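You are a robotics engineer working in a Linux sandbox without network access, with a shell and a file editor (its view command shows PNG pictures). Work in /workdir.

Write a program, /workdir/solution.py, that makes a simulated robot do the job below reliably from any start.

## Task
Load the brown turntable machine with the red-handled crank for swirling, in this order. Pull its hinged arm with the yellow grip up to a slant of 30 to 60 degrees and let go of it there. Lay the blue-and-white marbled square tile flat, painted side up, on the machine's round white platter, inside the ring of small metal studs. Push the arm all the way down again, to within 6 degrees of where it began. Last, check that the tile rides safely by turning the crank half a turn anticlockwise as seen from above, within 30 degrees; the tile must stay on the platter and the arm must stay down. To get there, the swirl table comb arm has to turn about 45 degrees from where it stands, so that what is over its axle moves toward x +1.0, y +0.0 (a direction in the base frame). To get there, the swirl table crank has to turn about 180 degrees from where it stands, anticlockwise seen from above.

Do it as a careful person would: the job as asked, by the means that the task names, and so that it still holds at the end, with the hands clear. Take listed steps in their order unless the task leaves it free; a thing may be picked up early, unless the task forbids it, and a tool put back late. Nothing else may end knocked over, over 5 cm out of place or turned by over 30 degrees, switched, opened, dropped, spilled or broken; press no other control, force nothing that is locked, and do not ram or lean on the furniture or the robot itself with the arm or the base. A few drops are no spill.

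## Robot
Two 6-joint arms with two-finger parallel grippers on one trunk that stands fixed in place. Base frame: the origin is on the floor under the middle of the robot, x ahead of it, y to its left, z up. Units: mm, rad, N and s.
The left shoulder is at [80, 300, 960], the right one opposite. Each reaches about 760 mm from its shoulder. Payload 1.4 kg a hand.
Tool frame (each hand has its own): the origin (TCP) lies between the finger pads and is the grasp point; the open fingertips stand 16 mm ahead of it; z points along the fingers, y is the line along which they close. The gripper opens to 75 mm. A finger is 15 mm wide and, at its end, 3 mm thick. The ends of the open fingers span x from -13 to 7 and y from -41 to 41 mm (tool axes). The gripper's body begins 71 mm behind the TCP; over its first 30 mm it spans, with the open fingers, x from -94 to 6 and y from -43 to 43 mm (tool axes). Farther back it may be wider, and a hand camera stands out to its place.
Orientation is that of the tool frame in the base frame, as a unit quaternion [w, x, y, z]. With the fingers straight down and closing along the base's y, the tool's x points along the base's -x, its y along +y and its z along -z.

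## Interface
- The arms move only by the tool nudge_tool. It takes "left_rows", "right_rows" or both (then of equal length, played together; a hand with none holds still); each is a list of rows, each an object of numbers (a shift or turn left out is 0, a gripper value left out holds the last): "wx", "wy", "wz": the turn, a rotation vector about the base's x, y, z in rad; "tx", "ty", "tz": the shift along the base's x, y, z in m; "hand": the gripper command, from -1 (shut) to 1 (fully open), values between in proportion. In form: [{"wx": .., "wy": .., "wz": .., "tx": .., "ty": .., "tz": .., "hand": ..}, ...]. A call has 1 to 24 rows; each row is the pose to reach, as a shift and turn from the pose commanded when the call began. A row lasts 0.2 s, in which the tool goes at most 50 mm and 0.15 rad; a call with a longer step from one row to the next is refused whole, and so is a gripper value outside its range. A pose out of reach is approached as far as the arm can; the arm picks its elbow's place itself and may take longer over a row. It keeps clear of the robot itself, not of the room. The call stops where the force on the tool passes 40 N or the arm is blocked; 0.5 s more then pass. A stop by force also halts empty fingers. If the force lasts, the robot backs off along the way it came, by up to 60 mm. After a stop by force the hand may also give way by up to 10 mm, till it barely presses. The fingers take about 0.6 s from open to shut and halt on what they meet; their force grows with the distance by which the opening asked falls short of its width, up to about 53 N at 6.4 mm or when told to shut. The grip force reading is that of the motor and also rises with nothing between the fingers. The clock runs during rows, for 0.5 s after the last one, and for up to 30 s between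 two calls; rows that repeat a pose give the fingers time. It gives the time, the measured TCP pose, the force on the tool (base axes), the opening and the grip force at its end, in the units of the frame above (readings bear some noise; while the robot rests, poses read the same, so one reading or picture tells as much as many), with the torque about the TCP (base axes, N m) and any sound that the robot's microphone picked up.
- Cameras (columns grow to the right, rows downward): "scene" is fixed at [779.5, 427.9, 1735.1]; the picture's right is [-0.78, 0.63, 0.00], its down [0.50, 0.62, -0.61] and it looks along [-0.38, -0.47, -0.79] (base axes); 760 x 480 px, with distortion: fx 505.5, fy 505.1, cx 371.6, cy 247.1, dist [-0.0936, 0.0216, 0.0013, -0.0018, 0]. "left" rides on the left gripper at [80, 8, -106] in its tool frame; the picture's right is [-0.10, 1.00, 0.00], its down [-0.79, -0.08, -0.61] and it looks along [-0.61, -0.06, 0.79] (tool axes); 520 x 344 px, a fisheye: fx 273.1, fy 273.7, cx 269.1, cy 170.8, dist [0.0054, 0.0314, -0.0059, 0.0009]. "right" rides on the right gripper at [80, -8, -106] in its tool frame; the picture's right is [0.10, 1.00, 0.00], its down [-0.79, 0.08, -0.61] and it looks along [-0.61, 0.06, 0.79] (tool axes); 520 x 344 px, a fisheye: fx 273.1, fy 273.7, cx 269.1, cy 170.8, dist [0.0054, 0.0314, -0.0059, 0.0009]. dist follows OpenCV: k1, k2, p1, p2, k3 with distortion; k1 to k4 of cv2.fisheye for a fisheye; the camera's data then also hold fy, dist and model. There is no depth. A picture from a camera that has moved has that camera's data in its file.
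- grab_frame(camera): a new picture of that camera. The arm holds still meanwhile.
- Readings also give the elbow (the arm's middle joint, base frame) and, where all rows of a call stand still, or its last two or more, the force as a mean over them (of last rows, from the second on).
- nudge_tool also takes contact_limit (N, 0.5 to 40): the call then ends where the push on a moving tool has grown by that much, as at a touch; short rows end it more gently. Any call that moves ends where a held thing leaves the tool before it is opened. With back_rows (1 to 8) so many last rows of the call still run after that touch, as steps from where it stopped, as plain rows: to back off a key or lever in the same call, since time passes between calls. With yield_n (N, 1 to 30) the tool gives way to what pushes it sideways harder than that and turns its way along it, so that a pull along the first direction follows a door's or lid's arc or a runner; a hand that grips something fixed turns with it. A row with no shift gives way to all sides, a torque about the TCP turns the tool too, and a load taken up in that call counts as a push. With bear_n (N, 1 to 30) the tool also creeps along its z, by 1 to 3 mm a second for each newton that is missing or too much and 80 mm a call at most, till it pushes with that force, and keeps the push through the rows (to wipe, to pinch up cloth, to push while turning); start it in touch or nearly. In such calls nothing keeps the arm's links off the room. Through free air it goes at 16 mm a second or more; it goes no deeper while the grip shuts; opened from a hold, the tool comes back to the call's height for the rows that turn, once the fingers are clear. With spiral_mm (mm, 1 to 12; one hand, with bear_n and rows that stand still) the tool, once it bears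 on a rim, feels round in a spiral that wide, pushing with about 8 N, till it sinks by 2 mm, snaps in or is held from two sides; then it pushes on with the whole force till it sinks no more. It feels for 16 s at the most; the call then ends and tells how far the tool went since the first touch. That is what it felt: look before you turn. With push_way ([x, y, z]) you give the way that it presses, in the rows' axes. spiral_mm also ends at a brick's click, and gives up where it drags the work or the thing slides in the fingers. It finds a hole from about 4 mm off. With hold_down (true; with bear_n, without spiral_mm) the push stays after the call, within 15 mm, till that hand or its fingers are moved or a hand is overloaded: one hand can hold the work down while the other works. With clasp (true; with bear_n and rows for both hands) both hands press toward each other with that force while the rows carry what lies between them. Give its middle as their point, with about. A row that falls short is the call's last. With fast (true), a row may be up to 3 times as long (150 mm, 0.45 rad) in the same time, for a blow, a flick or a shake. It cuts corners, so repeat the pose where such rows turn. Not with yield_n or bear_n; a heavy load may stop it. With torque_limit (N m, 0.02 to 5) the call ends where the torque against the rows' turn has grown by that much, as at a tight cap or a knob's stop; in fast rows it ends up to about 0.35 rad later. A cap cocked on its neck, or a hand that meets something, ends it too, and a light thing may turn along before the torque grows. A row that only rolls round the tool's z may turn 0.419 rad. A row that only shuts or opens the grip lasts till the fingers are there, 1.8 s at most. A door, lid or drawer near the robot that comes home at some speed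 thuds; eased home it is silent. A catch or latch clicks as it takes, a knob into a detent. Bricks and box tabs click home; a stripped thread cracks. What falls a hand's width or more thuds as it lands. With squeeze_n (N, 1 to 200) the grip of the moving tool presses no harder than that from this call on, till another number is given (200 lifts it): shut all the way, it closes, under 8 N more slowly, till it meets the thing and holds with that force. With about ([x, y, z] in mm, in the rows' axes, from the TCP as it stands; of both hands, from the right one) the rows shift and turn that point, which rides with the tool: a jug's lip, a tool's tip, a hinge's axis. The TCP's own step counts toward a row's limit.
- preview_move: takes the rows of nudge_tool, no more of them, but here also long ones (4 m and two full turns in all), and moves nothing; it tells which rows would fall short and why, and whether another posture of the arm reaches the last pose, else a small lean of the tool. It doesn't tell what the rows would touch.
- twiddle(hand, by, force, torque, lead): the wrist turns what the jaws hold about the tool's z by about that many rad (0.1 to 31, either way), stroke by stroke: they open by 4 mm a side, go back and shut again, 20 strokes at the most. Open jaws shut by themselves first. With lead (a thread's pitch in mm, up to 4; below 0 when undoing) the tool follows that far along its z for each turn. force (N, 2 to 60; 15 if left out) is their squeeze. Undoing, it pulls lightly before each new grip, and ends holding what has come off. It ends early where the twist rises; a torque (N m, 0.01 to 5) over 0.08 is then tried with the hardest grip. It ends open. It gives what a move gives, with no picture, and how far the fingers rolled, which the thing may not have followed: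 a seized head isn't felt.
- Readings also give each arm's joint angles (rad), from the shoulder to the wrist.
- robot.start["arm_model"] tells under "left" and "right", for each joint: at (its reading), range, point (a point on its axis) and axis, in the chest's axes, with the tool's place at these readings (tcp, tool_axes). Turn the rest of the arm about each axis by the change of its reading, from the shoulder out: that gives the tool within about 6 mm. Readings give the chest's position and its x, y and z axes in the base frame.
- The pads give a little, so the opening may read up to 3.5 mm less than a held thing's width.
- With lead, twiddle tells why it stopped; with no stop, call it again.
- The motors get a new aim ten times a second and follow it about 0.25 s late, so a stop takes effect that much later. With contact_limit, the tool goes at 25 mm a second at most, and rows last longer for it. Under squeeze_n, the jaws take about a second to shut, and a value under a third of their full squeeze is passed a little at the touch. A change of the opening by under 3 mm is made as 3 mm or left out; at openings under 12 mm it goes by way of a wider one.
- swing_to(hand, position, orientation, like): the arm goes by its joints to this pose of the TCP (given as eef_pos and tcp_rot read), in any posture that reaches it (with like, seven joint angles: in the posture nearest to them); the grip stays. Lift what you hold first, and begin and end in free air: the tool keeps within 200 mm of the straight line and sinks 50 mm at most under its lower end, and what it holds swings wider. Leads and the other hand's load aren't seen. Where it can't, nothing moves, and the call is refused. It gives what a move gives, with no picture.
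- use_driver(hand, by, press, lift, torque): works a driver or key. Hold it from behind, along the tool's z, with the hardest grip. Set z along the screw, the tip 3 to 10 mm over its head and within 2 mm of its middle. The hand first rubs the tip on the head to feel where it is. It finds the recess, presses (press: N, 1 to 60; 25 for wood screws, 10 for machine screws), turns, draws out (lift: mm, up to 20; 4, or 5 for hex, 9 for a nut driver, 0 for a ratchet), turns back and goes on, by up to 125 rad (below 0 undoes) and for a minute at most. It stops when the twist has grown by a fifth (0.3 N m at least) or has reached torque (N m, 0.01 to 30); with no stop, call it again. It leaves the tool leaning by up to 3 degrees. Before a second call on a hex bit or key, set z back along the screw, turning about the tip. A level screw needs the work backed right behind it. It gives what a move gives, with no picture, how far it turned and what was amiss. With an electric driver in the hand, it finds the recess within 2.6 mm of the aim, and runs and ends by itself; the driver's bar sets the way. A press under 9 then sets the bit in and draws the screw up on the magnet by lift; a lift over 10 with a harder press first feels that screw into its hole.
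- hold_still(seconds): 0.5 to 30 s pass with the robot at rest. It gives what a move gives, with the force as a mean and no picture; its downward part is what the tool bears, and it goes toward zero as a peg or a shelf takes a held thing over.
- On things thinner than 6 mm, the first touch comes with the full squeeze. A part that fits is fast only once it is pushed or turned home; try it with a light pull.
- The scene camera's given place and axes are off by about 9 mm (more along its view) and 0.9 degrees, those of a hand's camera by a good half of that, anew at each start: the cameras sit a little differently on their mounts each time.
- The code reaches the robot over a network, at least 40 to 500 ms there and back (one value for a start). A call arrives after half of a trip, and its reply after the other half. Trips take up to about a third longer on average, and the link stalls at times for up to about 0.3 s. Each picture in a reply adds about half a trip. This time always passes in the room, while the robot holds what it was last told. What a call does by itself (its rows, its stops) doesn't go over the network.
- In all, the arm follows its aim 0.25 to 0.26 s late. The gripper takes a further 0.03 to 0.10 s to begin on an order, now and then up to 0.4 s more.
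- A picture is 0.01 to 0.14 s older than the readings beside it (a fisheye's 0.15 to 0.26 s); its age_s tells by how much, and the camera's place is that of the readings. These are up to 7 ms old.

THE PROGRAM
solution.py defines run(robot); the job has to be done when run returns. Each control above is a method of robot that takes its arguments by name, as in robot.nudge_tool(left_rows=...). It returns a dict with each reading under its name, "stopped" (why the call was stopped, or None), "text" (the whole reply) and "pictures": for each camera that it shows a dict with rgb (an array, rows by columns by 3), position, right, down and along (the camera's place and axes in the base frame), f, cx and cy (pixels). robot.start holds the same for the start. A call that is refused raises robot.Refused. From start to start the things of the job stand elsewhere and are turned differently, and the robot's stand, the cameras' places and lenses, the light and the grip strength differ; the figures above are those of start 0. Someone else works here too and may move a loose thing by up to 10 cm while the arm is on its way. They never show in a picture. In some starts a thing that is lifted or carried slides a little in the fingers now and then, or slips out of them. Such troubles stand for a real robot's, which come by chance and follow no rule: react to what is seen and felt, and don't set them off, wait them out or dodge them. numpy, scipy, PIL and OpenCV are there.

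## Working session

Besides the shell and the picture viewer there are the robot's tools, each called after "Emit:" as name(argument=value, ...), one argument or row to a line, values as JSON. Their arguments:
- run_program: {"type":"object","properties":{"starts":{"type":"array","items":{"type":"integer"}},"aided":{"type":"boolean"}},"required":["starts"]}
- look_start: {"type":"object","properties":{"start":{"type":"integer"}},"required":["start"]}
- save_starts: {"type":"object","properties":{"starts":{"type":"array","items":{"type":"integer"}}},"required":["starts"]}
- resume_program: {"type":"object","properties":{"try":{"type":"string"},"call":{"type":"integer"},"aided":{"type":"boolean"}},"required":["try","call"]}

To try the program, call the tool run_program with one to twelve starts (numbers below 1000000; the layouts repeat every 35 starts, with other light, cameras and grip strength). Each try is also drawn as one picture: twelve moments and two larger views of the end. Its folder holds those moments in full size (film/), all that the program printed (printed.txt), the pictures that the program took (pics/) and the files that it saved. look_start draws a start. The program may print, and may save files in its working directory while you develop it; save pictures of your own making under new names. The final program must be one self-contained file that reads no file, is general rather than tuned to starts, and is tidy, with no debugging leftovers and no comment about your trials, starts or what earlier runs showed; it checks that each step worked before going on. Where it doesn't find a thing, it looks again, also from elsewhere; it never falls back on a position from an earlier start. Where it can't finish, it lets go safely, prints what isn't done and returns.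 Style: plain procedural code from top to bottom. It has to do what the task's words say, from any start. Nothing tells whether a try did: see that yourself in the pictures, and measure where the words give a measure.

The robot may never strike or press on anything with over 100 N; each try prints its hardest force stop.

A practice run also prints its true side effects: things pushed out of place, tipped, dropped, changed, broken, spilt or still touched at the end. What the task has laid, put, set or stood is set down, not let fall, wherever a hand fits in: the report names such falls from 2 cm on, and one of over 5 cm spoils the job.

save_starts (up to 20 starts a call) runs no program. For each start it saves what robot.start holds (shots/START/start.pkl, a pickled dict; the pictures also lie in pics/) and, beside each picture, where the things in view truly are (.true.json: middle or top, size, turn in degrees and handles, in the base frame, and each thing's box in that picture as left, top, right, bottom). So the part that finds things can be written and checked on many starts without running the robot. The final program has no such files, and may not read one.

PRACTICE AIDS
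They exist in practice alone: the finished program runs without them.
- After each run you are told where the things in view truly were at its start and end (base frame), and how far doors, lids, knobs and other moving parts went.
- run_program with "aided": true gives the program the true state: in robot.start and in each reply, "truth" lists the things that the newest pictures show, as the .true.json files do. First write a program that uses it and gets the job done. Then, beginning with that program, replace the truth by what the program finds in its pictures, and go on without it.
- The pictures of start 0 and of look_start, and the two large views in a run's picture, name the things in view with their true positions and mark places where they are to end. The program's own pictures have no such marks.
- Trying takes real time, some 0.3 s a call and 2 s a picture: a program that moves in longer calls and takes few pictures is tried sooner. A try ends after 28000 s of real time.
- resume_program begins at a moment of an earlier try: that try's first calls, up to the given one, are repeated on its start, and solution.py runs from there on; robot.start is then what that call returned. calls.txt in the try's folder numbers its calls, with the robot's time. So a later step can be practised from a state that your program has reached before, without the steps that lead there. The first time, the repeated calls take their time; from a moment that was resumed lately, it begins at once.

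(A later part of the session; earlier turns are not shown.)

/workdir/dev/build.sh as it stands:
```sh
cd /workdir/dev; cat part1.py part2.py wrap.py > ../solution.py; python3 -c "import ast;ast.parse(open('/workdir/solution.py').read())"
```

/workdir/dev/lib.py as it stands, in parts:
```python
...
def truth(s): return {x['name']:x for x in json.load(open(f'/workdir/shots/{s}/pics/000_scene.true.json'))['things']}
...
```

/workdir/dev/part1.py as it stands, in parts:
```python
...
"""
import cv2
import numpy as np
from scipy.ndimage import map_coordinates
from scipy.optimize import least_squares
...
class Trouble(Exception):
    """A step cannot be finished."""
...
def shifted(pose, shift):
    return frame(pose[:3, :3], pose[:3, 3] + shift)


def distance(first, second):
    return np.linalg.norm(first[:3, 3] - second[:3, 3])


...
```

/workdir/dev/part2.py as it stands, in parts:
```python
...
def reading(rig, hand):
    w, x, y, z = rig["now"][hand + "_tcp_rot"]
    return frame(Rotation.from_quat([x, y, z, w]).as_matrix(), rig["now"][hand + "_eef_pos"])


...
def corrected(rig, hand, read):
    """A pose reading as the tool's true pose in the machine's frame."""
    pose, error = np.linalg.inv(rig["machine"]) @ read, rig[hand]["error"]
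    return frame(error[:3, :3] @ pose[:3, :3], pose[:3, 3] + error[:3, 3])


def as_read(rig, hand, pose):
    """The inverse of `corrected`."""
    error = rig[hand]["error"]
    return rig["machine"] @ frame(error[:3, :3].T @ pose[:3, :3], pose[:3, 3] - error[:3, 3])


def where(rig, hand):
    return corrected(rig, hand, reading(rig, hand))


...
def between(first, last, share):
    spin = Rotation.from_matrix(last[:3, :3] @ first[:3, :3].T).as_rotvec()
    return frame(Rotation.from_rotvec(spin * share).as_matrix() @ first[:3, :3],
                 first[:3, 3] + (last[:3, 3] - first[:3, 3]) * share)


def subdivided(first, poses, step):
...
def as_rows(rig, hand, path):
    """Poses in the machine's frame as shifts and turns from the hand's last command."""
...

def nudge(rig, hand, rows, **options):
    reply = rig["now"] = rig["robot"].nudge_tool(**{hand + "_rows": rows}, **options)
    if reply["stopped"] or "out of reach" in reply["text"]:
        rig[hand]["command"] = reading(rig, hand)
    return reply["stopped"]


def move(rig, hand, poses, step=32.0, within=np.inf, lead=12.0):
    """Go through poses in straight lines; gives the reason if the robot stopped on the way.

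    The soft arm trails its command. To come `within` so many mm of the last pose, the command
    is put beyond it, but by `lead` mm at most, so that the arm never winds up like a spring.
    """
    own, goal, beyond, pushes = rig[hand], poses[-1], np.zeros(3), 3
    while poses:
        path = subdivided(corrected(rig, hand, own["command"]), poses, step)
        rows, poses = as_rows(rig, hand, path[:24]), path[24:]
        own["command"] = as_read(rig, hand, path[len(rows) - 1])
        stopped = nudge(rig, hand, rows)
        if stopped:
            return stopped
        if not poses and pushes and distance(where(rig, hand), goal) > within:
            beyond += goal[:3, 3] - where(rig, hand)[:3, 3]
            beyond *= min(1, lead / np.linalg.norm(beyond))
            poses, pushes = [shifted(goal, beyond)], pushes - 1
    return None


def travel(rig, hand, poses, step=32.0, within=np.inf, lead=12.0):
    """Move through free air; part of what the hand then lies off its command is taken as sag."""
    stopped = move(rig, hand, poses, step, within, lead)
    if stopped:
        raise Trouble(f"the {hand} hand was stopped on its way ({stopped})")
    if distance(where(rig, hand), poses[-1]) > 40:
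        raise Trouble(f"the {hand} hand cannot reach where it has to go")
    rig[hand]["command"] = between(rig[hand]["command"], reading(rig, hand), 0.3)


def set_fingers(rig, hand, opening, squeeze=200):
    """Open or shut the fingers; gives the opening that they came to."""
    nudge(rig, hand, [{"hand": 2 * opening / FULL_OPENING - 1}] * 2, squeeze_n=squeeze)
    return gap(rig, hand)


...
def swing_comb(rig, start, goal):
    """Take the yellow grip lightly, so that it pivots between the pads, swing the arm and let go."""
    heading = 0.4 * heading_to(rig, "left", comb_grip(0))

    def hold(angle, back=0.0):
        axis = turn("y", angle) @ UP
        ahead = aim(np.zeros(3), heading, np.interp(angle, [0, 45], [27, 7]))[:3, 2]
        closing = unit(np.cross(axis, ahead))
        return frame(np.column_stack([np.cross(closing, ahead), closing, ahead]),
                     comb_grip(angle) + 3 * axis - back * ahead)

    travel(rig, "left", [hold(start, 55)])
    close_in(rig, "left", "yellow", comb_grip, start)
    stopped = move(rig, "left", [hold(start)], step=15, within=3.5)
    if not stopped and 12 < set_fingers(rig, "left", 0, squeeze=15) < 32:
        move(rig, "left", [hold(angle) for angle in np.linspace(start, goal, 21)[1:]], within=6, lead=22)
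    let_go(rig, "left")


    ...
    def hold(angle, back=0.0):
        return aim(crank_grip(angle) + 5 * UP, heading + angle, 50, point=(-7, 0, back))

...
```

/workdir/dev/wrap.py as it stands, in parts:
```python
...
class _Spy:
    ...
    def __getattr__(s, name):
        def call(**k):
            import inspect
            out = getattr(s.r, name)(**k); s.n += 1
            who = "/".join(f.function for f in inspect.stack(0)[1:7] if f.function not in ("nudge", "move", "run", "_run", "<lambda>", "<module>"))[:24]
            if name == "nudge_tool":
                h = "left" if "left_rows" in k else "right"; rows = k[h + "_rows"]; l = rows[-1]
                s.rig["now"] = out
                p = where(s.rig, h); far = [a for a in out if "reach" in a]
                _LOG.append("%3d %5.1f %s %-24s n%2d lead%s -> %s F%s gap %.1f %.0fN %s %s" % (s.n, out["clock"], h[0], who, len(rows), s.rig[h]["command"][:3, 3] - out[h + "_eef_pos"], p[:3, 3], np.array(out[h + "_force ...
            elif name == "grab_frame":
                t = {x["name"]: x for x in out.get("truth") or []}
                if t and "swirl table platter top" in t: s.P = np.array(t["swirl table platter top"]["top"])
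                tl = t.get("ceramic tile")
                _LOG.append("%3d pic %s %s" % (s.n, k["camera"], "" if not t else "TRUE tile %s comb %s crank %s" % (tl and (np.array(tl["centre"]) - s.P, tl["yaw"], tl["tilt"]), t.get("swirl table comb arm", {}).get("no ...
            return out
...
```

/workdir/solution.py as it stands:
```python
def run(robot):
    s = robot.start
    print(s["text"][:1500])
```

Emit:
resume_program(
  try="019_start111",
  call=24,
)

```text
start 111: the program ran to its end; ended at 34 s after 0 calls; force stops 0; side effects: none; picture: runs/021_start111/film.png
truly, at the start (base frame, mm): swirl table comb arm middle [666.0, 0.0, 982.0], turned to -0.0 degrees (shut 0.0, open 95.0); ceramic tile middle [482.0, 220.0, 887.0], turned -180.0 degrees; swirl table platter top top [610.0, 0.0, 925.0], turned -90.0 degrees; swirl table crank middle [510.0, -231.0, 935.0], turned to 0.0 degrees (shut 0.0, open 360.0); spin art machine power switch middle [408.0, 380.0, 943.0], turned to -0.0 degrees (shut 0.0, open 50.0); spin art machine speed dial middle [409.0, 500.0, 948.0], turned to 0.0 degrees (shut 0.0, open 120.0); tilt table deck middle [618.0, -550.0, 1008.0], turned to 0.0 degrees (shut 0.0, open 28.0); swirl table platter middle [610.0, 0.0, 919.0], turned to 0.0 degrees (shut 0.0, open 360.0); spin art machine lid middle [644.0, 499.0, 1076.0], turned to -0.0 degrees (shut 0.0, open 100.0)
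truly, at the end (base frame, mm): swirl table comb arm middle [705.0, 0.0, 1066.0], turned to 44.2 degrees (shut 0.0, open 95.0); ceramic tile middle [482.0, 220.0, 887.0], turned -180.0 degrees; swirl table platter top top [610.0, 0.0, 925.0], turned -90.0 degrees; swirl table crank middle [510.0, -231.0, 935.0], turned to 0.0 degrees (shut 0.0, open 360.0); spin art machine power switch middle [408.0, 380.0, 943.0], turned to -0.0 degrees (shut 0.0, open 50.0); swirl table platter middle [610.0, 0.0, 919.0], turned to 0.0 degrees (shut 0.0, open 360.0); spin art machine speed dial middle [409.0, 500.0, 948.0], turned to 0.0 degrees (shut 0.0, open 120.0); tilt table deck middle [618.0, -550.0, 1008.0], turned to 0.0 degrees (shut 0.0, open 28.0); spin art machine lid middle [644.0, 499.0, 1076.0], turned to -0.0 degrees (shut 0.0, open 100.0)
truly, parts that move: swirl table comb arm turns from 0 (shut) to 95 (open) degrees: -0 at the start, -0 to 44.8 on the way, 44.2 at the end; swirl table crank turns from 0 (shut) to 360 (open) degrees: 0 at the start, 0 to 0 on the way, 0 at the end; spin art machine power switch turns from 0 (shut) to 50 (open) degrees: -0 at the start, -0 to -0 on the way, -0 at the end; spin art machine speed dial turns from 0 (shut) to 120 (open) degrees: 0 at the start, 0 to 0 on the way, 0 at the end; tilt table deck turns from 0 (shut) to 28 (open) degrees: 0 at the start, 0 to 0 on the way, 0 at the end; swirl table platter turns from 0 (shut) to 360 (open) degrees: 0 at the start, 0 to 0 on the way, 0 at the end; spin art machine lid turns from 0 (shut) to 100 (open) degrees: -0 at the start, -0 to -0 on the way, -0 at the end
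clock: 33.8
left_eef_pos: [429.8, 143.4, 1141.1]
left_tcp_rot: [0.354, 0.202, 0.901, -0.145]
left_force: [-5.3, -0.1, -6.8]
left_torque: [-0.01, -0.12, 0.12]
left_finger_gap: 75.0
left_grasp_force: 0.0
left_joint angles: [0.321, 0.098, 0.0, 1.216, 1.061, 1.37, -0.038]
left_elbow: [103.1, 284.9, 1223.1]
right_eef_pos: [307.1, -299.6, 884.6]
right_tcp_rot: [0.003, -0.005, 1.0, -0.003]
right_force: [-0.6, -0.2, 0.4]
right_torque: [-0.01, 0.0, 0.01]
right_finger_gap: 75.0
right_grasp_force: 0.1
right_joint angles: [0.007, 0.138, 0.0, 2.065, 0.932, 1.576, -0.003]
right_elbow: [116.0, -300.2, 1221.0]
left joints allow a turn about the tool's z of: [2.094, -2.094]
chest position: [-0.0, -0.1, 960.2]
chest axes: [[1.0, 0.0, 0.0], [0.0, 1.0, 0.0], [0.0, 0.0, 1.0]]
```

Emit:
resume_program(
  try="019_start111",
  call=23,
)

```text
start 111: the program ran to its end; ended at 31 s after 0 calls; force stops 0; side effects: none; picture: runs/022_start111/film.png
truly, at the start (base frame, mm): swirl table comb arm middle [666.0, 0.0, 982.0], turned to -0.0 degrees (shut 0.0, open 95.0); ceramic tile middle [482.0, 220.0, 887.0], turned -180.0 degrees; swirl table platter top top [610.0, 0.0, 925.0], turned -90.0 degrees; swirl table crank middle [510.0, -231.0, 935.0], turned to 0.0 degrees (shut 0.0, open 360.0); spin art machine power switch middle [408.0, 380.0, 943.0], turned to -0.0 degrees (shut 0.0, open 50.0); spin art machine speed dial middle [409.0, 500.0, 948.0], turned to 0.0 degrees (shut 0.0, open 120.0); tilt table deck middle [618.0, -550.0, 1008.0], turned to 0.0 degrees (shut 0.0, open 28.0); swirl table platter middle [610.0, 0.0, 919.0], turned to 0.0 degrees (shut 0.0, open 360.0); spin art machine lid middle [644.0, 499.0, 1076.0], turned to -0.0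 degrees (shut 0.0, open 100.0)
truly, at the end (base frame, mm): swirl table comb arm middle [705.0, 0.0, 1066.0], turned to 44.2 degrees (shut 0.0, open 95.0); ceramic tile middle [482.0, 220.0, 887.0], turned -180.0 degrees; swirl table platter top top [610.0, 0.0, 925.0], turned -90.0 degrees; swirl table crank middle [510.0, -231.0, 935.0], turned to 0.0 degrees (shut 0.0, open 360.0); swirl table platter middle [610.0, 0.0, 919.0], turned to 0.0 degrees (shut 0.0, open 360.0); tilt table deck middle [618.0, -550.0, 1008.0], turned to 0.0 degrees (shut 0.0, open 28.0)
truly, parts that move: swirl table comb arm turns from 0 (shut) to 95 (open) degrees: -0 at the start, -0 to 44.8 on the way, 44.2 at the end; swirl table crank turns from 0 (shut) to 360 (open) degrees: 0 at the start, 0 to 0 on the way, 0 at the end; spin art machine power switch turns from 0 (shut) to 50 (open) degrees: -0 at the start, -0 to -0 on the way, -0 at the end; spin art machine speed dial turns from 0 (shut) to 120 (open) degrees: 0 at the start, 0 to 0 on the way, 0 at the end; tilt table deck turns from 0 (shut) to 28 (open) degrees: 0 at the start, 0 to 0 on the way, 0 at the end; swirl table platter turns from 0 (shut) to 360 (open) degrees: 0 at the start, 0 to 0 on the way, 0 at the end; spin art machine lid turns from 0 (shut) to 100 (open) degrees: -0 at the start, -0 to -0 on the way, -0 at the end
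clock: 31.4
left_eef_pos: [616.2, 10.4, 1203.7]
left_tcp_rot: [0.679, -0.017, 0.711, -0.182]
left_force: [2.9, -0.5, -1.7]
left_torque: [-0.04, -0.14, -0.06]
left_finger_gap: 75.0
left_grasp_force: 0.0
left_joint angles: [0.539, 0.487, 0.0, 1.103, -0.009, 1.871, 0.29]
left_elbow: [183.1, 225.9, 1193.1]
right_eef_pos: [307.1, -299.6, 884.6]
right_tcp_rot: [0.003, -0.005, 1.0, -0.003]
right_force: [-0.5, -0.1, 0.4]
right_torque: [-0.01, 0.0, 0.01]
right_finger_gap: 75.0
right_grasp_force: 0.1
right_joint angles: [0.007, 0.138, 0.0, 2.065, 0.932, 1.576, -0.003]
right_elbow: [116.0, -300.2, 1221.0]
left joints allow a turn about the tool's z of: [2.269, -1.745]
chest position: [-0.0, -0.1, 960.2]
chest axes: [[1.0, 0.0, 0.0], [0.0, 1.0, 0.0], [0.0, 0.0, 1.0]]
```

```bash
cd /workdir/dev; cat reach3.py | head -70; cat lookouts.py | head -50; grep -h "stretched\|short by" ../runs/*/log.txt | cut -c1-40,120-260 | awk '{$1="";$2="";print}' | sed 's/[0-9.]\+N//' | sort | uniq -c | sort -rn | head -40
```

```text
from lib import *
exec(open('part1.py').read())
def comb(P,angle):
    axis=turn("y",angle)@UP; h=0.4*bearing(comb_grip(0)+P-SHOULDER['left'])
    ahead=aim(np.zeros(3),h,np.interp(angle,[0,45],[27,7]))[:3,2]; c=unit(np.cross(axis,ahead))
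    return frame(np.column_stack([np.cross(c,ahead),c,ahead]),comb_grip(angle)+3*axis)
for P in [(560,150,925),(560,0,925),(610,50,925),(610,0,925)]:
    P=np.array(P,float); h=.5*bearing(P-SHOULDER['left'])
    poses=dict(look0=aim((-150,120,130),-20,60),look1=aim((-140,60,135),-5,62),look2=aim((-165,150,140),-35,58),plat=aim((-90,40,100),-20,62),plat2=aim((-115,50,110),-20,58),
      chan=aim((-175,205,70),0,78),draw=aim((-50,217,-25),0,76),drawfar=aim((50,217,-25),0,60),comb0=comb(P,0),comb45=comb(P,45),lay=aim((-22,5,88),h,40,90),
      dragfar=aim((80,-60,15),h,40,90))
    print(P[:2],' '.join('%s:%d,%d%s'%(k,*np.degrees(r[0][2:4]),'!%d'%r[1] if r[1]>1 else '') for k,p in poses.items() for r in [ik('left',p[:3,3]+P,p[:3,:3])]))
from lib import *
exec(open('part1.py').read())
S=start(0); rng=np.random.default_rng(0)
def test(hand,L,pts,N=150):
    pic=S['pictures'][hand]; w,x,y,z=S[hand+'_tcp_rot']
    mount=np.linalg.inv(frame(Rotation.from_quat([x,y,z,w]).as_matrix(),S[hand+'_eef_pos']))@camera_pose(pic)
    v=dict(pic,clear=np.ones((344,520),bool)); clear=clear_of_fingers(v,mount,75); v['clear']=clear
    ok=[];cnt=[]
    for i in range(N):
        T=aim(np.array(L[:3])+rng.normal(0,8,3),L[3],L[4]); T[:3,:3]=Rotation.from_rotvec(rng.normal(0,.055,3)).as_matrix()@T[:3,:3]
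        E=np.linalg.inv(T@mount)
        ok.append([sample(v,clear,project(v,carry(E,p)))[1].all() for p in pts])
        cnt.append(sample(v,clear,project(v,carry(E,machine_outline((T@mount)[:3,3])[0])))[1].sum())
    q=[]
    for P in [(560,150,925),(560,0,925),(610,100,925),(610,0,925)]:
        T=aim(L[:3],L[3],L[4]); r=ik(hand,T[:3,3]+P,T[:3,:3]); q.append('%d,%d%s'%(*np.degrees(r[0][2:4]),'!%d'%r[1] if r[1]>1 else ''))
    print(hand,L,np.mean(ok,0),int(np.mean(cnt)),*q)
box=lambda c,h:np.array([c+[a,b,z] for a in(-10,10) for b in(-10,10) for z in(-h,h)])
red=[box(crank_grip(a),22) for a in (0,60,120,180)]
yel=[box(comb_grip(a),12) for a in (0,20,45,58)]
import sys
for L in [(-170,-135,135,15,58),(-170,-140,135,15,60),(-175,-145,135,18,56),(-175,-140,140,20,56),(-180,-150,140,15,55),(-170,-150,150,12,58),(-180,-130,140,20,55),(-185,-160,150,20,54),(-200,-160,150,25,52),(-200,-200,150,20,52),(-200,-130,130,15,52),(-200,-240,150,20,54),(-210,-140,150,25,50)]: test('right',L,red,100)
for L in [(-170,100,160,-22,50),(-180,100,170,-22,50),(-180,100,150,-20,46),(-170,80,180,-18,52),(-190,60,170,-10,48),(-190,150,180,-30,48),(-190,140,160,-30,44),(-200,40,160,-8,44)]: test('left',L,yel,100)
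      2   l let_go/stand_back n 4row 4 (row 4: joint 4 at its end (1 is at the shoulder); short by 5.0 mm and 0.0 rad)
      1   l travel/see_tile/search_t n  row 6 (row 6: the arm can't take that pose from this posture; short by 19.0 mm and 0.035 rad)
      1   l travel/see_tile/search_t n  row 6 (row 6: the arm can't take that pose from this posture; short by 17.0 mm and 0.035 rad)
      1   l travel/push_tile/load_ti n 9 1 (row 1: the arm can't take that pose from this posture; short by 5.0 mm and 0.0 rad)
      1   l swing_comb/set_comb n 2w 1 (row 1: the arm is stretched; short by 10.0 mm and 0.017 rad)
      1   l swing_comb/set_comb n 1w 1 (row 1: the arm is stretched; short by 5.0 mm and 0.0 rad)
      1   l swing_comb/set_comb n 1w 1 (row 1: the arm is stretched; short by 12.0 mm and 0.0 rad)
      1   l push_tile/load_tile n15 7 (row 7: the arm can't take that pose from this posture; short by 9.0 mm and 0.017 rad)
      1   l push_tile/load_tile n 7row 1 (row 1: the arm can't take that pose from this posture; short by 17.0 mm and 0.017 rad)
      1   l push_tile/load_tile n 7row 1 (row 1: the arm can't take that pose from this posture; short by 16.0 mm and 0.017 rad)
      1   l push_tile/load_tile n 7row 1 (row 1: the arm can't take that pose from this posture; short by 14.0 mm and 0.017 rad)
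      1   l let_go/stand_back n 4row 4 (row 4: joint 4 at its end (1 is at the shoulder); short by 7.0 mm and 0.0 rad)
      1   l let_go/stand_back n 4row 4 (row 4: joint 4 at its end (1 is at the shoulder); short by 6.0 mm and 0.0 rad)
      1   l let_go/stand_back n 4row 4 (row 4: joint 4 at its end (1 is at the shoulder); short by 11.0 mm and 0.0 rad)
      1   l let_go/stand_back n 4row 4 (row 4: joint 4 at its end (1 is at the shoulder); short by 10.0 mm and 0.0 rad)
```

```bash
cd /workdir/dev; cat lib.py | head -90; python3 reach3.py; grep -l "arm is stretched" ../runs/*/log.txt; for f in $(grep -l "arm is stretched" ../runs/*/log.txt); do echo $f; grep -B3 -A5 "arm is stretched" $f | cut -c1-200; done | head -40
```

```text
import json,pickle,numpy as np,cv2
from scipy.spatial.transform import Rotation as Rot
from scipy.optimize import least_squares
np.set_printoptions(precision=2,suppress=True,linewidth=170)
def start(s): return pickle.load(open(f'/workdir/shots/{s}/start.pkl','rb'))
def truth(s): return {x['name']:x for x in json.load(open(f'/workdir/shots/{s}/pics/000_scene.true.json'))['things']}
def loadpic(p):
    c=json.load(open(p[:-4]+'.json'))
    for k in ['position','right','down','along','dist']: c[k]=np.array(c[k],float)
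    c['rgb']=cv2.imread(p)[:,:,::-1].copy()
    return c
def camR(c):
    M=np.array([c['right'],c['down'],c['along']]).T
    u,s,v=np.linalg.svd(M); return u@v
def projc(c,X):
    X=np.atleast_2d(X); k=c['dist']
    if c['model']=='fisheye':
        r=np.hypot(X[:,0],X[:,1])+1e-9; th=np.arctan2(r,X[:,2]); t2=th*th
        d=th*(1+t2*(k[0]+t2*(k[1]+t2*(k[2]+t2*k[3]))))
        x,y=X[:,0]/r*d,X[:,1]/r*d
    else:
        a,b=X[:,0]/X[:,2],X[:,1]/X[:,2]; r2=a*a+b*b
        g=1+r2*(k[0]+r2*(k[1]+r2*k[4]))
        x=a*g+2*k[2]*a*b+k[3]*(r2+2*a*a); y=b*g+k[2]*(r2+2*b*b)+2*k[3]*a*b
    return np.c_[c['f']*x+c['cx'],c['fy']*y+c['cy']]
def proj(c,X,R=None,t=None):
    R=camR(c) if R is None else R; t=c['position'] if t is None else t
    return projc(c,(np.atleast_2d(X)-t)@R)
def rayc(c,uv):
    uv=np.atleast_2d(uv).astype(float); K=np.array([[c['f'],0,c['cx']],[0,c['fy'],c['cy']],[0,0,1]])
    if c['model']=='fisheye': n=cv2.fisheye.undistortPoints(uv[:,None],K,c['dist'][:4])[:,0]
    else: n=cv2.undistortPoints(uv[:,None],K,c['dist'])[:,0]
    d=np.c_[n,np.ones(len(n))]; return d/np.linalg.norm(d,axis=1)[:,None]
def onz(c,uv,z,R=None,t=None):
    R=camR(c) if R is None else R; t=c['position'] if t is None else t
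    d=rayc(c,uv)@R.T; return t+d*((z-t[2])/d[:,2])[:,None]
MODEL=start(0)['arm_model']
J=[0,1,3,4,5,6]
def fk(h,q,pts=False):
    m=MODEL[h]; R=np.eye(3); t=np.array([0,0,960.]); P=[]
    for j,a in zip(J,q):
        p=np.array(m['point'][j]); ax=np.array(m['axis'][j]); ax=ax/np.linalg.norm(ax)
        P.append(R@p+t)
        r=Rot.from_rotvec(ax*(a-m['at'][j])).as_matrix()
        t=t+R@(p-r@p); R=R@r
    out=R@np.array(m['tcp'])+t, R@np.array(m['tool_axes']).T
    return (*out,np.array(P)) if pts else out
def ik(h,p,R,q0=None):
    m=MODEL[h]; rg=np.array(m['range'])[J]
    q0=np.array(m['at'])[J] if q0 is None else np.clip(q0,rg[:,0]+1e-3,rg[:,1]-1e-3)
    def f(q):
        a,b=fk(h,q); return np.r_[a-p,200*Rot.from_matrix(b@R.T).as_rotvec()]
    r=least_squares(f,q0,bounds=(rg[:,0],rg[:,1]))
    return r.x,np.linalg.norm(r.fun)
def tool(az,pitch,roll=0):
    "az: heading deg, pitch: deg below level, roll about tool z"
    return (Rot.from_euler('z',az,degrees=True)*Rot.from_euler('y',pitch+90,degrees=True)*Rot.from_euler('z',roll,degrees=True)).as_matrix()
[560. 150.] look0:87,61 look1:79,65 look2:86,67 plat:74,59 plat2:85,53 chan:87,69 draw:68,57 drawfar:54,46 comb0:105,0 comb45:87,-8 lay:101,16 dragfar:72,15
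[560.   0.] look0:78,61 look1:55,74 look2:84,60 plat:47,68 plat2:65,59 chan:85,69 draw:67,58 drawfar:53,46 comb0:84,6 comb45:67,-2 lay:78,24 dragfar:13,43!3
[610.  50.] look0:70,62 look1:48,74 look2:74,63 plat:33,73 plat2:58,60 chan:73,72 draw:42,69 drawfar:13,63!6 comb0:79,7 comb45:56,1 lay:73,25 dragfar:13,39!13
[610.   0.] look0:63,64 look1:27,84 look2:71,62 plat:13,81!7 plat2:46,65 chan:69,73 draw:36,72 drawfar:13,62!10 comb0:69,11 comb45:42,7 lay:61,30 dragfar:13,34!30
../runs/007_start6/log.txt
../runs/020_start111/log.txt
../runs/007_start6/log.txt
 14  17.6 l set_fingers/swing_comb/s n 2 lead[-2.2 -1.6 -0.9] -> [-6.5  1.3 78. ] F[-3.7  2.9  0.2] gap 21.6 15N  
 15  22.4 l swing_comb/set_comb      n20 lead[ 3.9  0.1 13.4] -> [ 63.7  -0.1 191.1] F[-14.    6.3  -6.8] gap 21.6 16N  
 16  23.2 l swing_comb/set_comb      n 1 lead[ 0.8  0.3 39. ] -> [ 70.6  -0.2 178.9] F[ 0.1 -0.5 -1.7] gap 21.6 16N  
 17  23.9 l swing_comb/set_comb      n 1 lead[-4.8 -0.1 29.5] -> [ 72.9   0.2 200. ] F[ 2.1 -1.  -1.6] gap 21.6 16N  row 1 (row 1: the arm is stretched; short by 12.0 mm and 0.0 rad)
 18  24.7 l swing_comb/set_comb      n 1 lead[-3.8  2.2 30.7] -> [ 67.4  -2.3 198.5] F[12.6 -6.7 -1.1] gap 21.6 16N  
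 19  25.4 l let_go/swing_comb/set_co n 1 lead[-0.8 -0.8  1.7] -> [ 68.2  -1.5 196.8] F[ 2.8 -2.2  0.6] gap 21.6 16N  
 20  26.8 l set_fingers/let_go/swing n 2 lead[-1.9  0.8 -2. ] -> [ 69.3  -3.1 200.5] F[-2.4  1.2 -2.6] gap 75.0 0N  
 21  28.2 l travel/let_go/swing_comb n 4 lead[-3.4  2.3 -0.8] -> [  5.4  10.2 212.6] F[ 3.5 -1.2 -1.8] gap 75.0 0N  
 22  30.7 l travel/survey/comb_angle n 9 lead[  3.    2.3 -18.1] -> [-153.   117.7  148.1] F[-6.4  3.3 -4.8] gap 75.0 0N  
../runs/020_start111/log.txt
 15  15.7 l swing_comb/set_comb      n 1 lead[-0.8  2.7 -7.4] -> [-7.4  0.7 75.9] F[ 5.6 -2.8  2.6] gap 75.0 0N  
 16  20.3 l set_fingers/swing_comb/s n 2 lead[-1.6  0.4 -6.1] -> [-6.6  3.  74.6] F[-0.3 -1.   1.4] gap 21.4 16N  
 17  24.9 l swing_comb/set_comb      n20 lead[ 4.1 -2.2 15.3] -> [ 63.5   2.1 189.1] F[-11.1   5.7  -5.3] gap 21.4 16N  
 18  25.7 l swing_comb/set_comb      n 1 lead[ 1.9 -4.  44.6] -> [ 69.7   1.9 175.1] F[-2.4  1.5 -2.5] gap 21.4 16N  row 1 (row 1: the arm is stretched; short by 5.0 mm and 0.0 rad)
 19  26.4 l swing_comb/set_comb      n 2 lead[ 0.7 -4.2 18. ] -> [ 67.8   2.3 208.3] F[-4.   2.3 -1.7] gap 21.4 16N  row 1 (row 1: the arm is stretched; short by 10.0 mm and 0.017 rad)
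 20  27.2 l let_go/swing_comb/set_co n 1 lead[-0.1 -0.6 -0.1] -> [ 67.9   2.9 208.4] F[-4.5  3.  -2.1] gap 21.4 16N  
 21  28.6 l set_fingers/let_go/swing n 2 lead[  0.2   1.8 -29.5] -> [ 67.6   0.5 237.8] F[-1.8  1.3  1.2] gap 75.0 0N  
 22  30.0 l let_go/swing_comb/set_co n 4 lead[ -5.5   5.5 -14.5] -> [  4.9   9.4 257.7] F[ 3.8 -1.9 -0.3] gap 75.0 0N  
 23  32.4 l travel/survey/comb_angle n 9 lead[ -4.    6.3 -17.7] -> [-180.9  138.7  192.7] F[ 0.2 -0.7 -2.6] gap 75.0 0N  
 25 pic left 
```

Emit:
resume_program(
  try="020_start111",
  call=18,
)

```text
start 111: the program ran to its end; ended at 26 s after 0 calls; force stops 0; side effects: swirl comb is still touched; picture: runs/023_start111/film.png
truly, at the start (base frame, mm): swirl table comb arm middle [666.0, 0.0, 982.0], turned to -0.0 degrees (shut 0.0, open 95.0); ceramic tile middle [482.0, 220.0, 887.0], turned -180.0 degrees; swirl table platter top top [610.0, 0.0, 925.0], turned -90.0 degrees; swirl table crank middle [510.0, -231.0, 935.0], turned to 0.0 degrees (shut 0.0, open 360.0); spin art machine power switch middle [408.0, 380.0, 943.0], turned to -0.0 degrees (shut 0.0, open 50.0); spin art machine speed dial middle [409.0, 500.0, 948.0], turned to 0.0 degrees (shut 0.0, open 120.0); tilt table deck middle [618.0, -550.0, 1008.0], turned to 0.0 degrees (shut 0.0, open 28.0); swirl table platter middle [610.0, 0.0, 919.0], turned to 0.0 degrees (shut 0.0, open 360.0); spin art machine lid middle [644.0, 499.0, 1076.0], turned to -0.0 degrees (shut 0.0, open 100.0)
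truly, at the end (base frame, mm): swirl table comb arm middle [705.0, 0.0, 1067.0], turned to 44.4 degrees (shut 0.0, open 95.0); ceramic tile middle [482.0, 220.0, 887.0], turned -180.0 degrees; swirl table platter top top [610.0, 0.0, 925.0], turned -90.0 degrees; swirl table crank middle [510.0, -231.0, 935.0], turned to 0.0 degrees (shut 0.0, open 360.0); swirl table platter middle [610.0, 0.0, 919.0], turned to 0.0 degrees (shut 0.0, open 360.0); tilt table deck middle [618.0, -550.0, 1008.0], turned to 0.0 degrees (shut 0.0, open 28.0)
truly, parts that move: swirl table comb arm turns from 0 (shut) to 95 (open) degrees: -0 at the start, -0 to 44.4 on the way, 44.4 at the end; swirl table crank turns from 0 (shut) to 360 (open) degrees: 0 at the start, 0 to 0 on the way, 0 at the end; spin art machine power switch turns from 0 (shut) to 50 (open) degrees: -0 at the start, -0 to -0 on the way, -0 at the end; spin art machine speed dial turns from 0 (shut) to 120 (open) degrees: 0 at the start, 0 to 0 on the way, 0 at the end; tilt table deck turns from 0 (shut) to 28 (open) degrees: 0 at the start, 0 to 0 on the way, 0 at the end; swirl table platter turns from 0 (shut) to 360 (open) degrees: 0 at the start, 0 to 0 on the way, 0 at the end; spin art machine lid turns from 0 (shut) to 100 (open) degrees: -0 at the start, -0 to -0 on the way, -0 at the end
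clock: 25.7
left_eef_pos: [684.6, 3.5, 1091.4]
left_tcp_rot: [0.594, 0.013, 0.798, -0.101]
left_force: [-2.5, 1.6, -2.7]
left_torque: [0.09, -0.02, 0.06]
left_finger_gap: 21.4
left_grasp_force: 15.8
left_joint angles: [0.501, 1.044, 0.0, 0.33, 0.49, 1.873, 0.241]
left_elbow: [278.1, 180.9, 1093.1]
left hand out of reach, approached as far as the arm can: row 1 (row 1: the arm is stretched; short by 5.0 mm and 0.0 rad)
right_eef_pos: [307.1, -299.6, 884.6]
right_tcp_rot: [0.003, -0.005, 1.0, -0.003]
right_force: [-0.5, -0.1, 0.4]
right_torque: [-0.01, 0.0, 0.01]
right_finger_gap: 75.0
right_grasp_force: 0.1
right_joint angles: [0.007, 0.138, 0.0, 2.065, 0.932, 1.576, -0.003]
right_elbow: [116.0, -300.2, 1221.0]
left joints allow a turn about the tool's z of: [0.0, -0.175]
chest position: [0.1, -0.1, 960.2]
chest axes: [[1.0, 0.0, -0.0001], [0.0, 1.0, 0.0], [0.0001, 0.0, 1.0]]
```

```bash
cd /workdir/dev; cp part1.py part1_v5.py; cp part2.py part2_v5.py; python3 - <<'E'
import re,glob,numpy as np
# how far off do travels end?
offs=[]
for f in glob.glob('../runs/014_*/log.txt')+glob.glob('../runs/018_*/log.txt'):
    for l in open(f):
        m=re.search(r' [lr] (travel\S*)\s+n\s*\d+ lead\[([^\]]*)\]',l)
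        if m: offs.append(np.linalg.norm([float(x) for x in m[2].split()]))
print(len(offs),np.percentile(offs,[50,90,99,100]))
p=open('part1.py').read()
p=p.replace('"""\nimport cv2\n','"""\nimport re\n\nimport cv2\n')
open('part1.py','w').write(p)
p=open('part2.py').read()
old=p[p.index('def nudge('):p.index('def set_fingers(')]
new='''def nudge(rig, hand, path, rows, **options):
    """Play rows, and keep track of the pose that the hand is left commanded to."""
    reply = rig["now"] = rig["robot"].nudge_tool(**{hand + "_rows": rows}, **options)
    short = re.search(r"row (\\d+): [^;]*; short by ([\\d.]+) mm", reply["text"])
    ...
'''
new='''def nudge(rig, hand, rows, **options):
    reply = rig["now"] = rig["robot"].nudge_tool(**{hand + "_rows": rows}, **options)
    if reply["stopped"]:
        rig[hand]["command"] = reading(rig, hand)
    return reply["stopped"]


def last_command(rig, hand, path):
    """Where a call has left the command: at the path's end, or a little before a row out of reach."""
    short = re.search(r"row (\\d+): [^;]*; short by ([\\d.]+) mm", rig["now"]["text"])
    if not short:
        return as_read(rig, hand, path[-1])
    aimed, got_to = as_read(rig, hand, path[int(short[1]) - 1]), reading(rig, hand)
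    return between(aimed, got_to, min(1, float(short[2]) / max(distance(aimed, got_to), 1)))


def move(rig, hand, poses, step=32.0, within=np.inf, lead=12.0):
    """Go through poses in straight lines; gives the reason if the robot stopped on the way.

    The soft arm trails its command. To come `within` so many mm of the last pose, the command
    is put beyond it, but by `lead` mm at most, so that the arm never winds up like a spring.
    """
    own, goal, beyond, pushes = rig[hand], poses[-1], np.zeros(3), 3
    for _ in range(12):
        path = subdivided(corrected(rig, hand, own["command"]), poses, step)
        path, poses = path[:24], path[24:]
        stopped = nudge(rig, hand, as_rows(rig, hand, path))
        if stopped:
            return stopped
        own["command"] = last_command(rig, hand, path)
        if poses:
            continue
        if not pushes or distance(where(rig, hand), goal) <= within:
            break
        beyond += goal[:3, 3] - where(rig, hand)[:3, 3]
        beyond *= min(1, lead / np.linalg.norm(beyond))
        poses, pushes = [shifted(goal, beyond)], pushes - 1
    return None


def travel(rig, hand, poses, step=32.0, within=np.inf):
    """Move through free air. What the hand then lies off its command is taken as sag and made up for."""
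    for path in (poses, poses[-1:]):
        stopped = move(rig, hand, path, step, within)
        if stopped:
            raise Trouble(f"the {hand} hand was stopped on its way ({stopped})")
        off = distance(where(rig, hand), poses[-1])
        rig[hand]["command"] = between(rig[hand]["command"], reading(rig, hand), 0.3 if off < 20 else 1)
        if off < 20:
            break
    if off > 40:
        raise Trouble(f"the {hand} hand cannot reach where it has to go")


'''
p=p.replace(old,new)
old='''        move(rig, "left", [hold(angle) for angle in np.linspace(start, goal, 21)[1:]], within=6, lead=22)
'''
new='''        arc = [hold(angle) for angle in np.linspace(start, goal, 21)[1:]]
        move(rig, "left", arc, within=6 if goal < start else 20, lead=22)
'''
assert old in p; p=p.replace(old,new)
open('part2.py','w').write(p)
E
grep -n "travel(.*lead" part2.py; grep -h -A3 "set_fingers/swing_comb" ../runs/014_*/log.txt | grep " n20 " | cut -c1-130 | head -30
```

```text
457 [ 3.85875628  7.16174828  9.9394247  11.39166362]
 16  24.9 l swing_comb/set_comb      n20 lead[ 2.2 -3.   9.5] -> [ 65.4   3.  195. ] F[-15.1   8.6  -6.9] gap 20.5 13N  
 88 126.6 l swing_comb/set_comb      n20 lead[ -2.3   4.7 -21.3] -> [-6.5 -4.7 94.7] F[-2.1  0.8  0.9] gap 21.5 16N  
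 15  25.8 l swing_comb/set_comb      n20 lead[ 3.3 -1.7 12.4] -> [ 64.3   1.7 192. ] F[-14.5   4.9  -7. ] gap 21.3 14N  
 78 124.0 l swing_comb/set_comb      n20 lead[  2.7  -0.2 -18.4] -> [-11.6   0.2  91.8] F[-2.2  0.6  4.9] gap 21.6 15N  
 15  22.2 l swing_comb/set_comb      n20 lead[ 3.1 -5.6  5.3] -> [ 64.6   5.6 199.1] F[-10.3   4.8  -4.7] gap 19.8 8N  
 77 104.7 l swing_comb/set_comb      n20 lead[ -3.2   4.1 -18.2] -> [-5.7 -4.1 91.6] F[-3.2  1.8 -0.4] gap 21.5 16N  
 15  24.4 l swing_comb/set_comb      n20 lead[ 6.8  1.5 18. ] -> [ 60.8  -1.5 186.4] F[-12.1   4.7  -4.6] gap 21.8 16N  
 79 120.9 l swing_comb/set_comb      n20 lead[  0.8  -0.9 -16.7] -> [-9.8  0.9 90.1] F[-3.1  0.7  5.9] gap 21.4 10N  
 16  26.9 l swing_comb/set_comb      n20 lead[ 9.6  6.2 20.5] -> [ 58.   -6.2 183.9] F[-11.4   3.   -5.7] gap 21.1 11N  
 86 136.2 l swing_comb/set_comb      n20 lead[  4.4   2.4 -11.2] -> [-13.3  -2.3  84.6] F[-7.2  3.4  2. ] gap 21.9 14N  
 15  24.2 l swing_comb/set_comb      n20 lead[ 4.2 -5.9  8.3] -> [ 63.4   5.9 196.1] F[-7.5  2.5 -2.8] gap 20.5 11N  
 79 119.3 l swing_comb/set_comb      n20 lead[ -3.4   4.1 -21.4] -> [-5.5 -4.1 94.8] F[ 4.6 -0.9  3.2] gap 21.4 15N  
 18  24.8 l swing_comb/set_comb      n20 lead[ 1.6 -3.6  3.9] -> [ 66.    3.6 200.5] F[-8.1  4.5 -3.7] gap 19.9 10N  
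 78 109.3 l swing_comb/set_comb      n20 lead[ -3.4   3.5 -19.5] -> [-5.5 -3.6 92.9] F[ 2.6 -2.1  2.5] gap 21.3 18N  
 15  25.4 l swing_comb/set_comb      n20 lead[ 5.2 -1.  11.4] -> [ 62.4   1.  193. ] F[-11.6   4.5  -5.1] gap 21.1 13N  
 82 128.1 l swing_comb/set_comb      n20 lead[ -1.1   2.5 -19.4] -> [-7.8 -2.5 92.9] F[-3.1 -0.6  2.5] gap 21.6 14N  
 15  22.2 l swing_comb/set_comb      n20 lead[ 2.1 -4.3 12.5] -> [ 65.4   4.3 192. ] F[-7.3  3.4 -1.9] gap 21.1 10N  
 80 108.5 l swing_comb/set_comb      n20 lead[ -2.1  -2.  -21.7] -> [-6.8  2.  95.2] F[0.2 0.1 3.7] gap 21.8 16N  
 15  24.6 l swing_comb/set_comb      n20 lead[ 3.8 -3.2  9.9] -> [ 63.8   3.2 194.5] F[-6.1  3.3 -2.1] gap 20.6 13N  
 79 121.7 l swing_comb/set_comb      n20 lead[ -2.9   2.6 -24.2] -> [-6.  -2.6 97.6] F[-1.6  1.   4.5] gap 21.5 16N  
 15  23.3 l swing_comb/set_comb      n20 lead[ 4.1 -4.1 13.4] -> [ 63.4   4.1 191.1] F[-5.4  3.5 -2. ] gap 21.1 13N  
 80 117.0 l swing_comb/set_comb      n20 lead[ -1.5  -0.8 -14.3] -> [-7.4  0.8 87.7] F[-2.   0.5  3.9] gap 21.5 13N  
 16  30.4 l swing_comb/set_comb      n20 lead[ 5.3  0.8 15. ] -> [ 62.3  -0.8 189.5] F[-11.3   4.4  -5. ] gap 21.1 16N  
 82 149.6 l swing_comb/set_comb      n20 lead[  0.6  -0.2 -16.3] -> [-9.5  0.2 89.8] F[-2.5  1.   3.3] gap 21.5 17N  
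```

```bash
cd /workdir/dev; python3 - <<'E'
p=open('part2.py').read()
old=p[p.index('def last_command('):p.index('def travel(')]
new='''def fell_short(rig, hand, path):
    """Whether a row of the last call was out of reach; the command then stays a little before that row."""
    short = re.search(r"row (\\d+): [^;]*; short by ([\\d.]+) mm", rig["now"]["text"])
    if short:
        aimed, got_to = as_read(rig, hand, path[int(short[1]) - 1]), reading(rig, hand)
        rig[hand]["command"] = between(aimed, got_to, min(1, float(short[2]) / max(distance(aimed, got_to), 1)))
    return bool(short)


def move(rig, hand, poses, step=32.0, within=np.inf, lead=12.0):
    """Go through poses in straight lines, as far as they are in reach; gives the reason of a stop.

    The soft arm trails its command. To come `within` so many mm of the last pose, the command
    is put beyond it, but by `lead` mm at most, so that the arm never winds up like a spring.
    """
    own, goal, beyond, pushes = rig[hand], poses[-1], np.zeros(3), 3
    while poses:
        path = subdivided(corrected(rig, hand, own["command"]), poses, step)
        path, poses = path[:24], path[24:]
        stopped = nudge(rig, hand, as_rows(rig, hand, path))
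        if stopped or fell_short(rig, hand, path):
            return stopped
        own["command"] = as_read(rig, hand, path[-1])
        if not poses and pushes and distance(where(rig, hand), goal) > within:
            beyond += goal[:3, 3] - where(rig, hand)[:3, 3]
            beyond *= min(1, lead / np.linalg.norm(beyond))
            poses, pushes = [shifted(goal, beyond)], pushes - 1
    return None


'''
p=p.replace(old,new)
p=p.replace('''        aimed, got_to = as_read(rig, hand, path[int(short[1]) - 1]), reading(rig, hand)
        rig[hand]["command"] = between(aimed, got_to, min(1, float(short[2]) / max(distance(aimed, got_to), 1)))
''','''        aimed, got_to = as_read(rig, hand, path[int(short[1]) - 1]), reading(rig, hand)
        share = float(short[2]) / max(distance(aimed, got_to), 1)
        rig[hand]["command"] = between(aimed, got_to, min(share, 1))
''')
open('part2.py','w').write(p)
w=open('wrap.py').read()
w=w.replace('''s.rig[h]["command"][:3, 3] - out[h + "_eef_pos"]''','''s.rig[h]["command"][:3, 3] + 1000 * np.array([l.get(a, 0) for a in ("tx", "ty", "tz")]) - out[h + "_eef_pos"]''')
open('wrap.py','w').write(w)
E
sed -n '/^def nudge/,/^def let_go/p' part2.py; sh build.sh; python3 - <<'E'
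import re
t="left hand out of reach, approached as far as the arm can: row 1 (row 1: the arm is stretched; short by 5.0 mm and 0.0 rad)"
print(re.search(r"row (\d+): [^;]*; short by ([\d.]+) mm", t).groups())
t="x: row 4 (row 4: joint 4 at its end (1 is at the shoulder); short by 5.0 mm and 0.0 rad)"
print(re.search(r"row (\d+): [^;]*; short by ([\d.]+) mm", t).groups())
E
python3 - <<'E'
import sys; sys.path.insert(0,'/workdir/dev')
from lib import *
for s in range(35):
    t=truth(s); print(s, t['swirl table platter top']['top'][:2], end='; ')
E
```

```text
def nudge(rig, hand, rows, **options):
    reply = rig["now"] = rig["robot"].nudge_tool(**{hand + "_rows": rows}, **options)
    if reply["stopped"]:
        rig[hand]["command"] = reading(rig, hand)
    return reply["stopped"]


def fell_short(rig, hand, path):
    """Whether a row of the last call was out of reach; the command then stays a little before that row."""
    short = re.search(r"row (\d+): [^;]*; short by ([\d.]+) mm", rig["now"]["text"])
    if short:
        aimed, got_to = as_read(rig, hand, path[int(short[1]) - 1]), reading(rig, hand)
        share = float(short[2]) / max(distance(aimed, got_to), 1)
        rig[hand]["command"] = between(aimed, got_to, min(share, 1))
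    return bool(short)


def move(rig, hand, poses, step=32.0, within=np.inf, lead=12.0):
    """Go through poses in straight lines, as far as they are in reach; gives the reason of a stop.

    The soft arm trails its command. To come `within` so many mm of the last pose, the command
    is put beyond it, but by `lead` mm at most, so that the arm never winds up like a spring.
    """
    own, goal, beyond, pushes = rig[hand], poses[-1], np.zeros(3), 3
    while poses:
        path = subdivided(corrected(rig, hand, own["command"]), poses, step)
        path, poses = path[:24], path[24:]
        stopped = nudge(rig, hand, as_rows(rig, hand, path))
        if stopped or fell_short(rig, hand, path):
            return stopped
        own["command"] = as_read(rig, hand, path[-1])
        if not poses and pushes and distance(where(rig, hand), goal) > within:
            beyond += goal[:3, 3] - where(rig, hand)[:3, 3]
            beyond *= min(1, lead / np.linalg.norm(beyond))
            poses, pushes = [shifted(goal, beyond)], pushes - 1
    return None


def travel(rig, hand, poses, step=32.0, within=np.inf):
    """Move through free air. What the hand then lies off its command is taken as sag and made up for."""
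    for path in (poses, poses[-1:]):
        stopped = move(rig, hand, path, step, within)
        if stopped:
            raise Trouble(f"the {hand} hand was stopped on its way ({stopped})")
        off = distance(where(rig, hand), poses[-1])
        rig[hand]["command"] = between(rig[hand]["command"], reading(rig, hand), 0.3 if off < 20 else 1)
        if off < 20:
            break
    if off > 40:
        raise Trouble(f"the {hand} hand cannot reach where it has to go")


def set_fingers(rig, hand, opening, squeeze=200):
    """Open or shut the fingers; gives the opening that they came to."""
    nudge(rig, hand, [{"hand": 2 * opening / FULL_OPENING - 1}] * 2, squeeze_n=squeeze)
    return gap(rig, hand)


def let_go(rig, hand):
('1', '5.0')
('4', '5.0')
0 [610.0, 50.0]; 1 [560.0, 50.0]; 2 [560.0, 150.0]; 3 [610.0, 100.0]; 4 [560.0, 50.0]; 5 [560.0, 100.0]; 6 [610.0, 0.0]; 7 [610.0, 100.0]; 8 [610.0, 0.0]; 9 [560.0, 50.0]; 10 [610.0, 0.0]; 11 [610.0, 100.0]; 12 [560.0, 0.0]; 13 [610.0, 50.0]; 14 [560.0, 50.0]; 15 [610.0, 100.0]; 16 [560.0, 50.0]; 17 [610.0, 50.0]; 18 [610.0, 0.0]; 19 [610.0, 0.0]; 20 [610.0, 0.0]; 21 [560.0, 0.0]; 22 [610.0, 100.0]; 23 [560.0, 50.0]; 24 [560.0, 50.0]; 25 [560.0, 50.0]; 26 [560.0, 50.0]; 27 [560.0, 50.0]; 28 [560.0, 50.0]; 29 [560.0, 50.0]; 30 [560.0, 50.0]; 31 [560.0, 50.0]; 32 [560.0, 50.0]; 33 [560.0, 50.0]; 34 [560.0, 50.0]; 
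```

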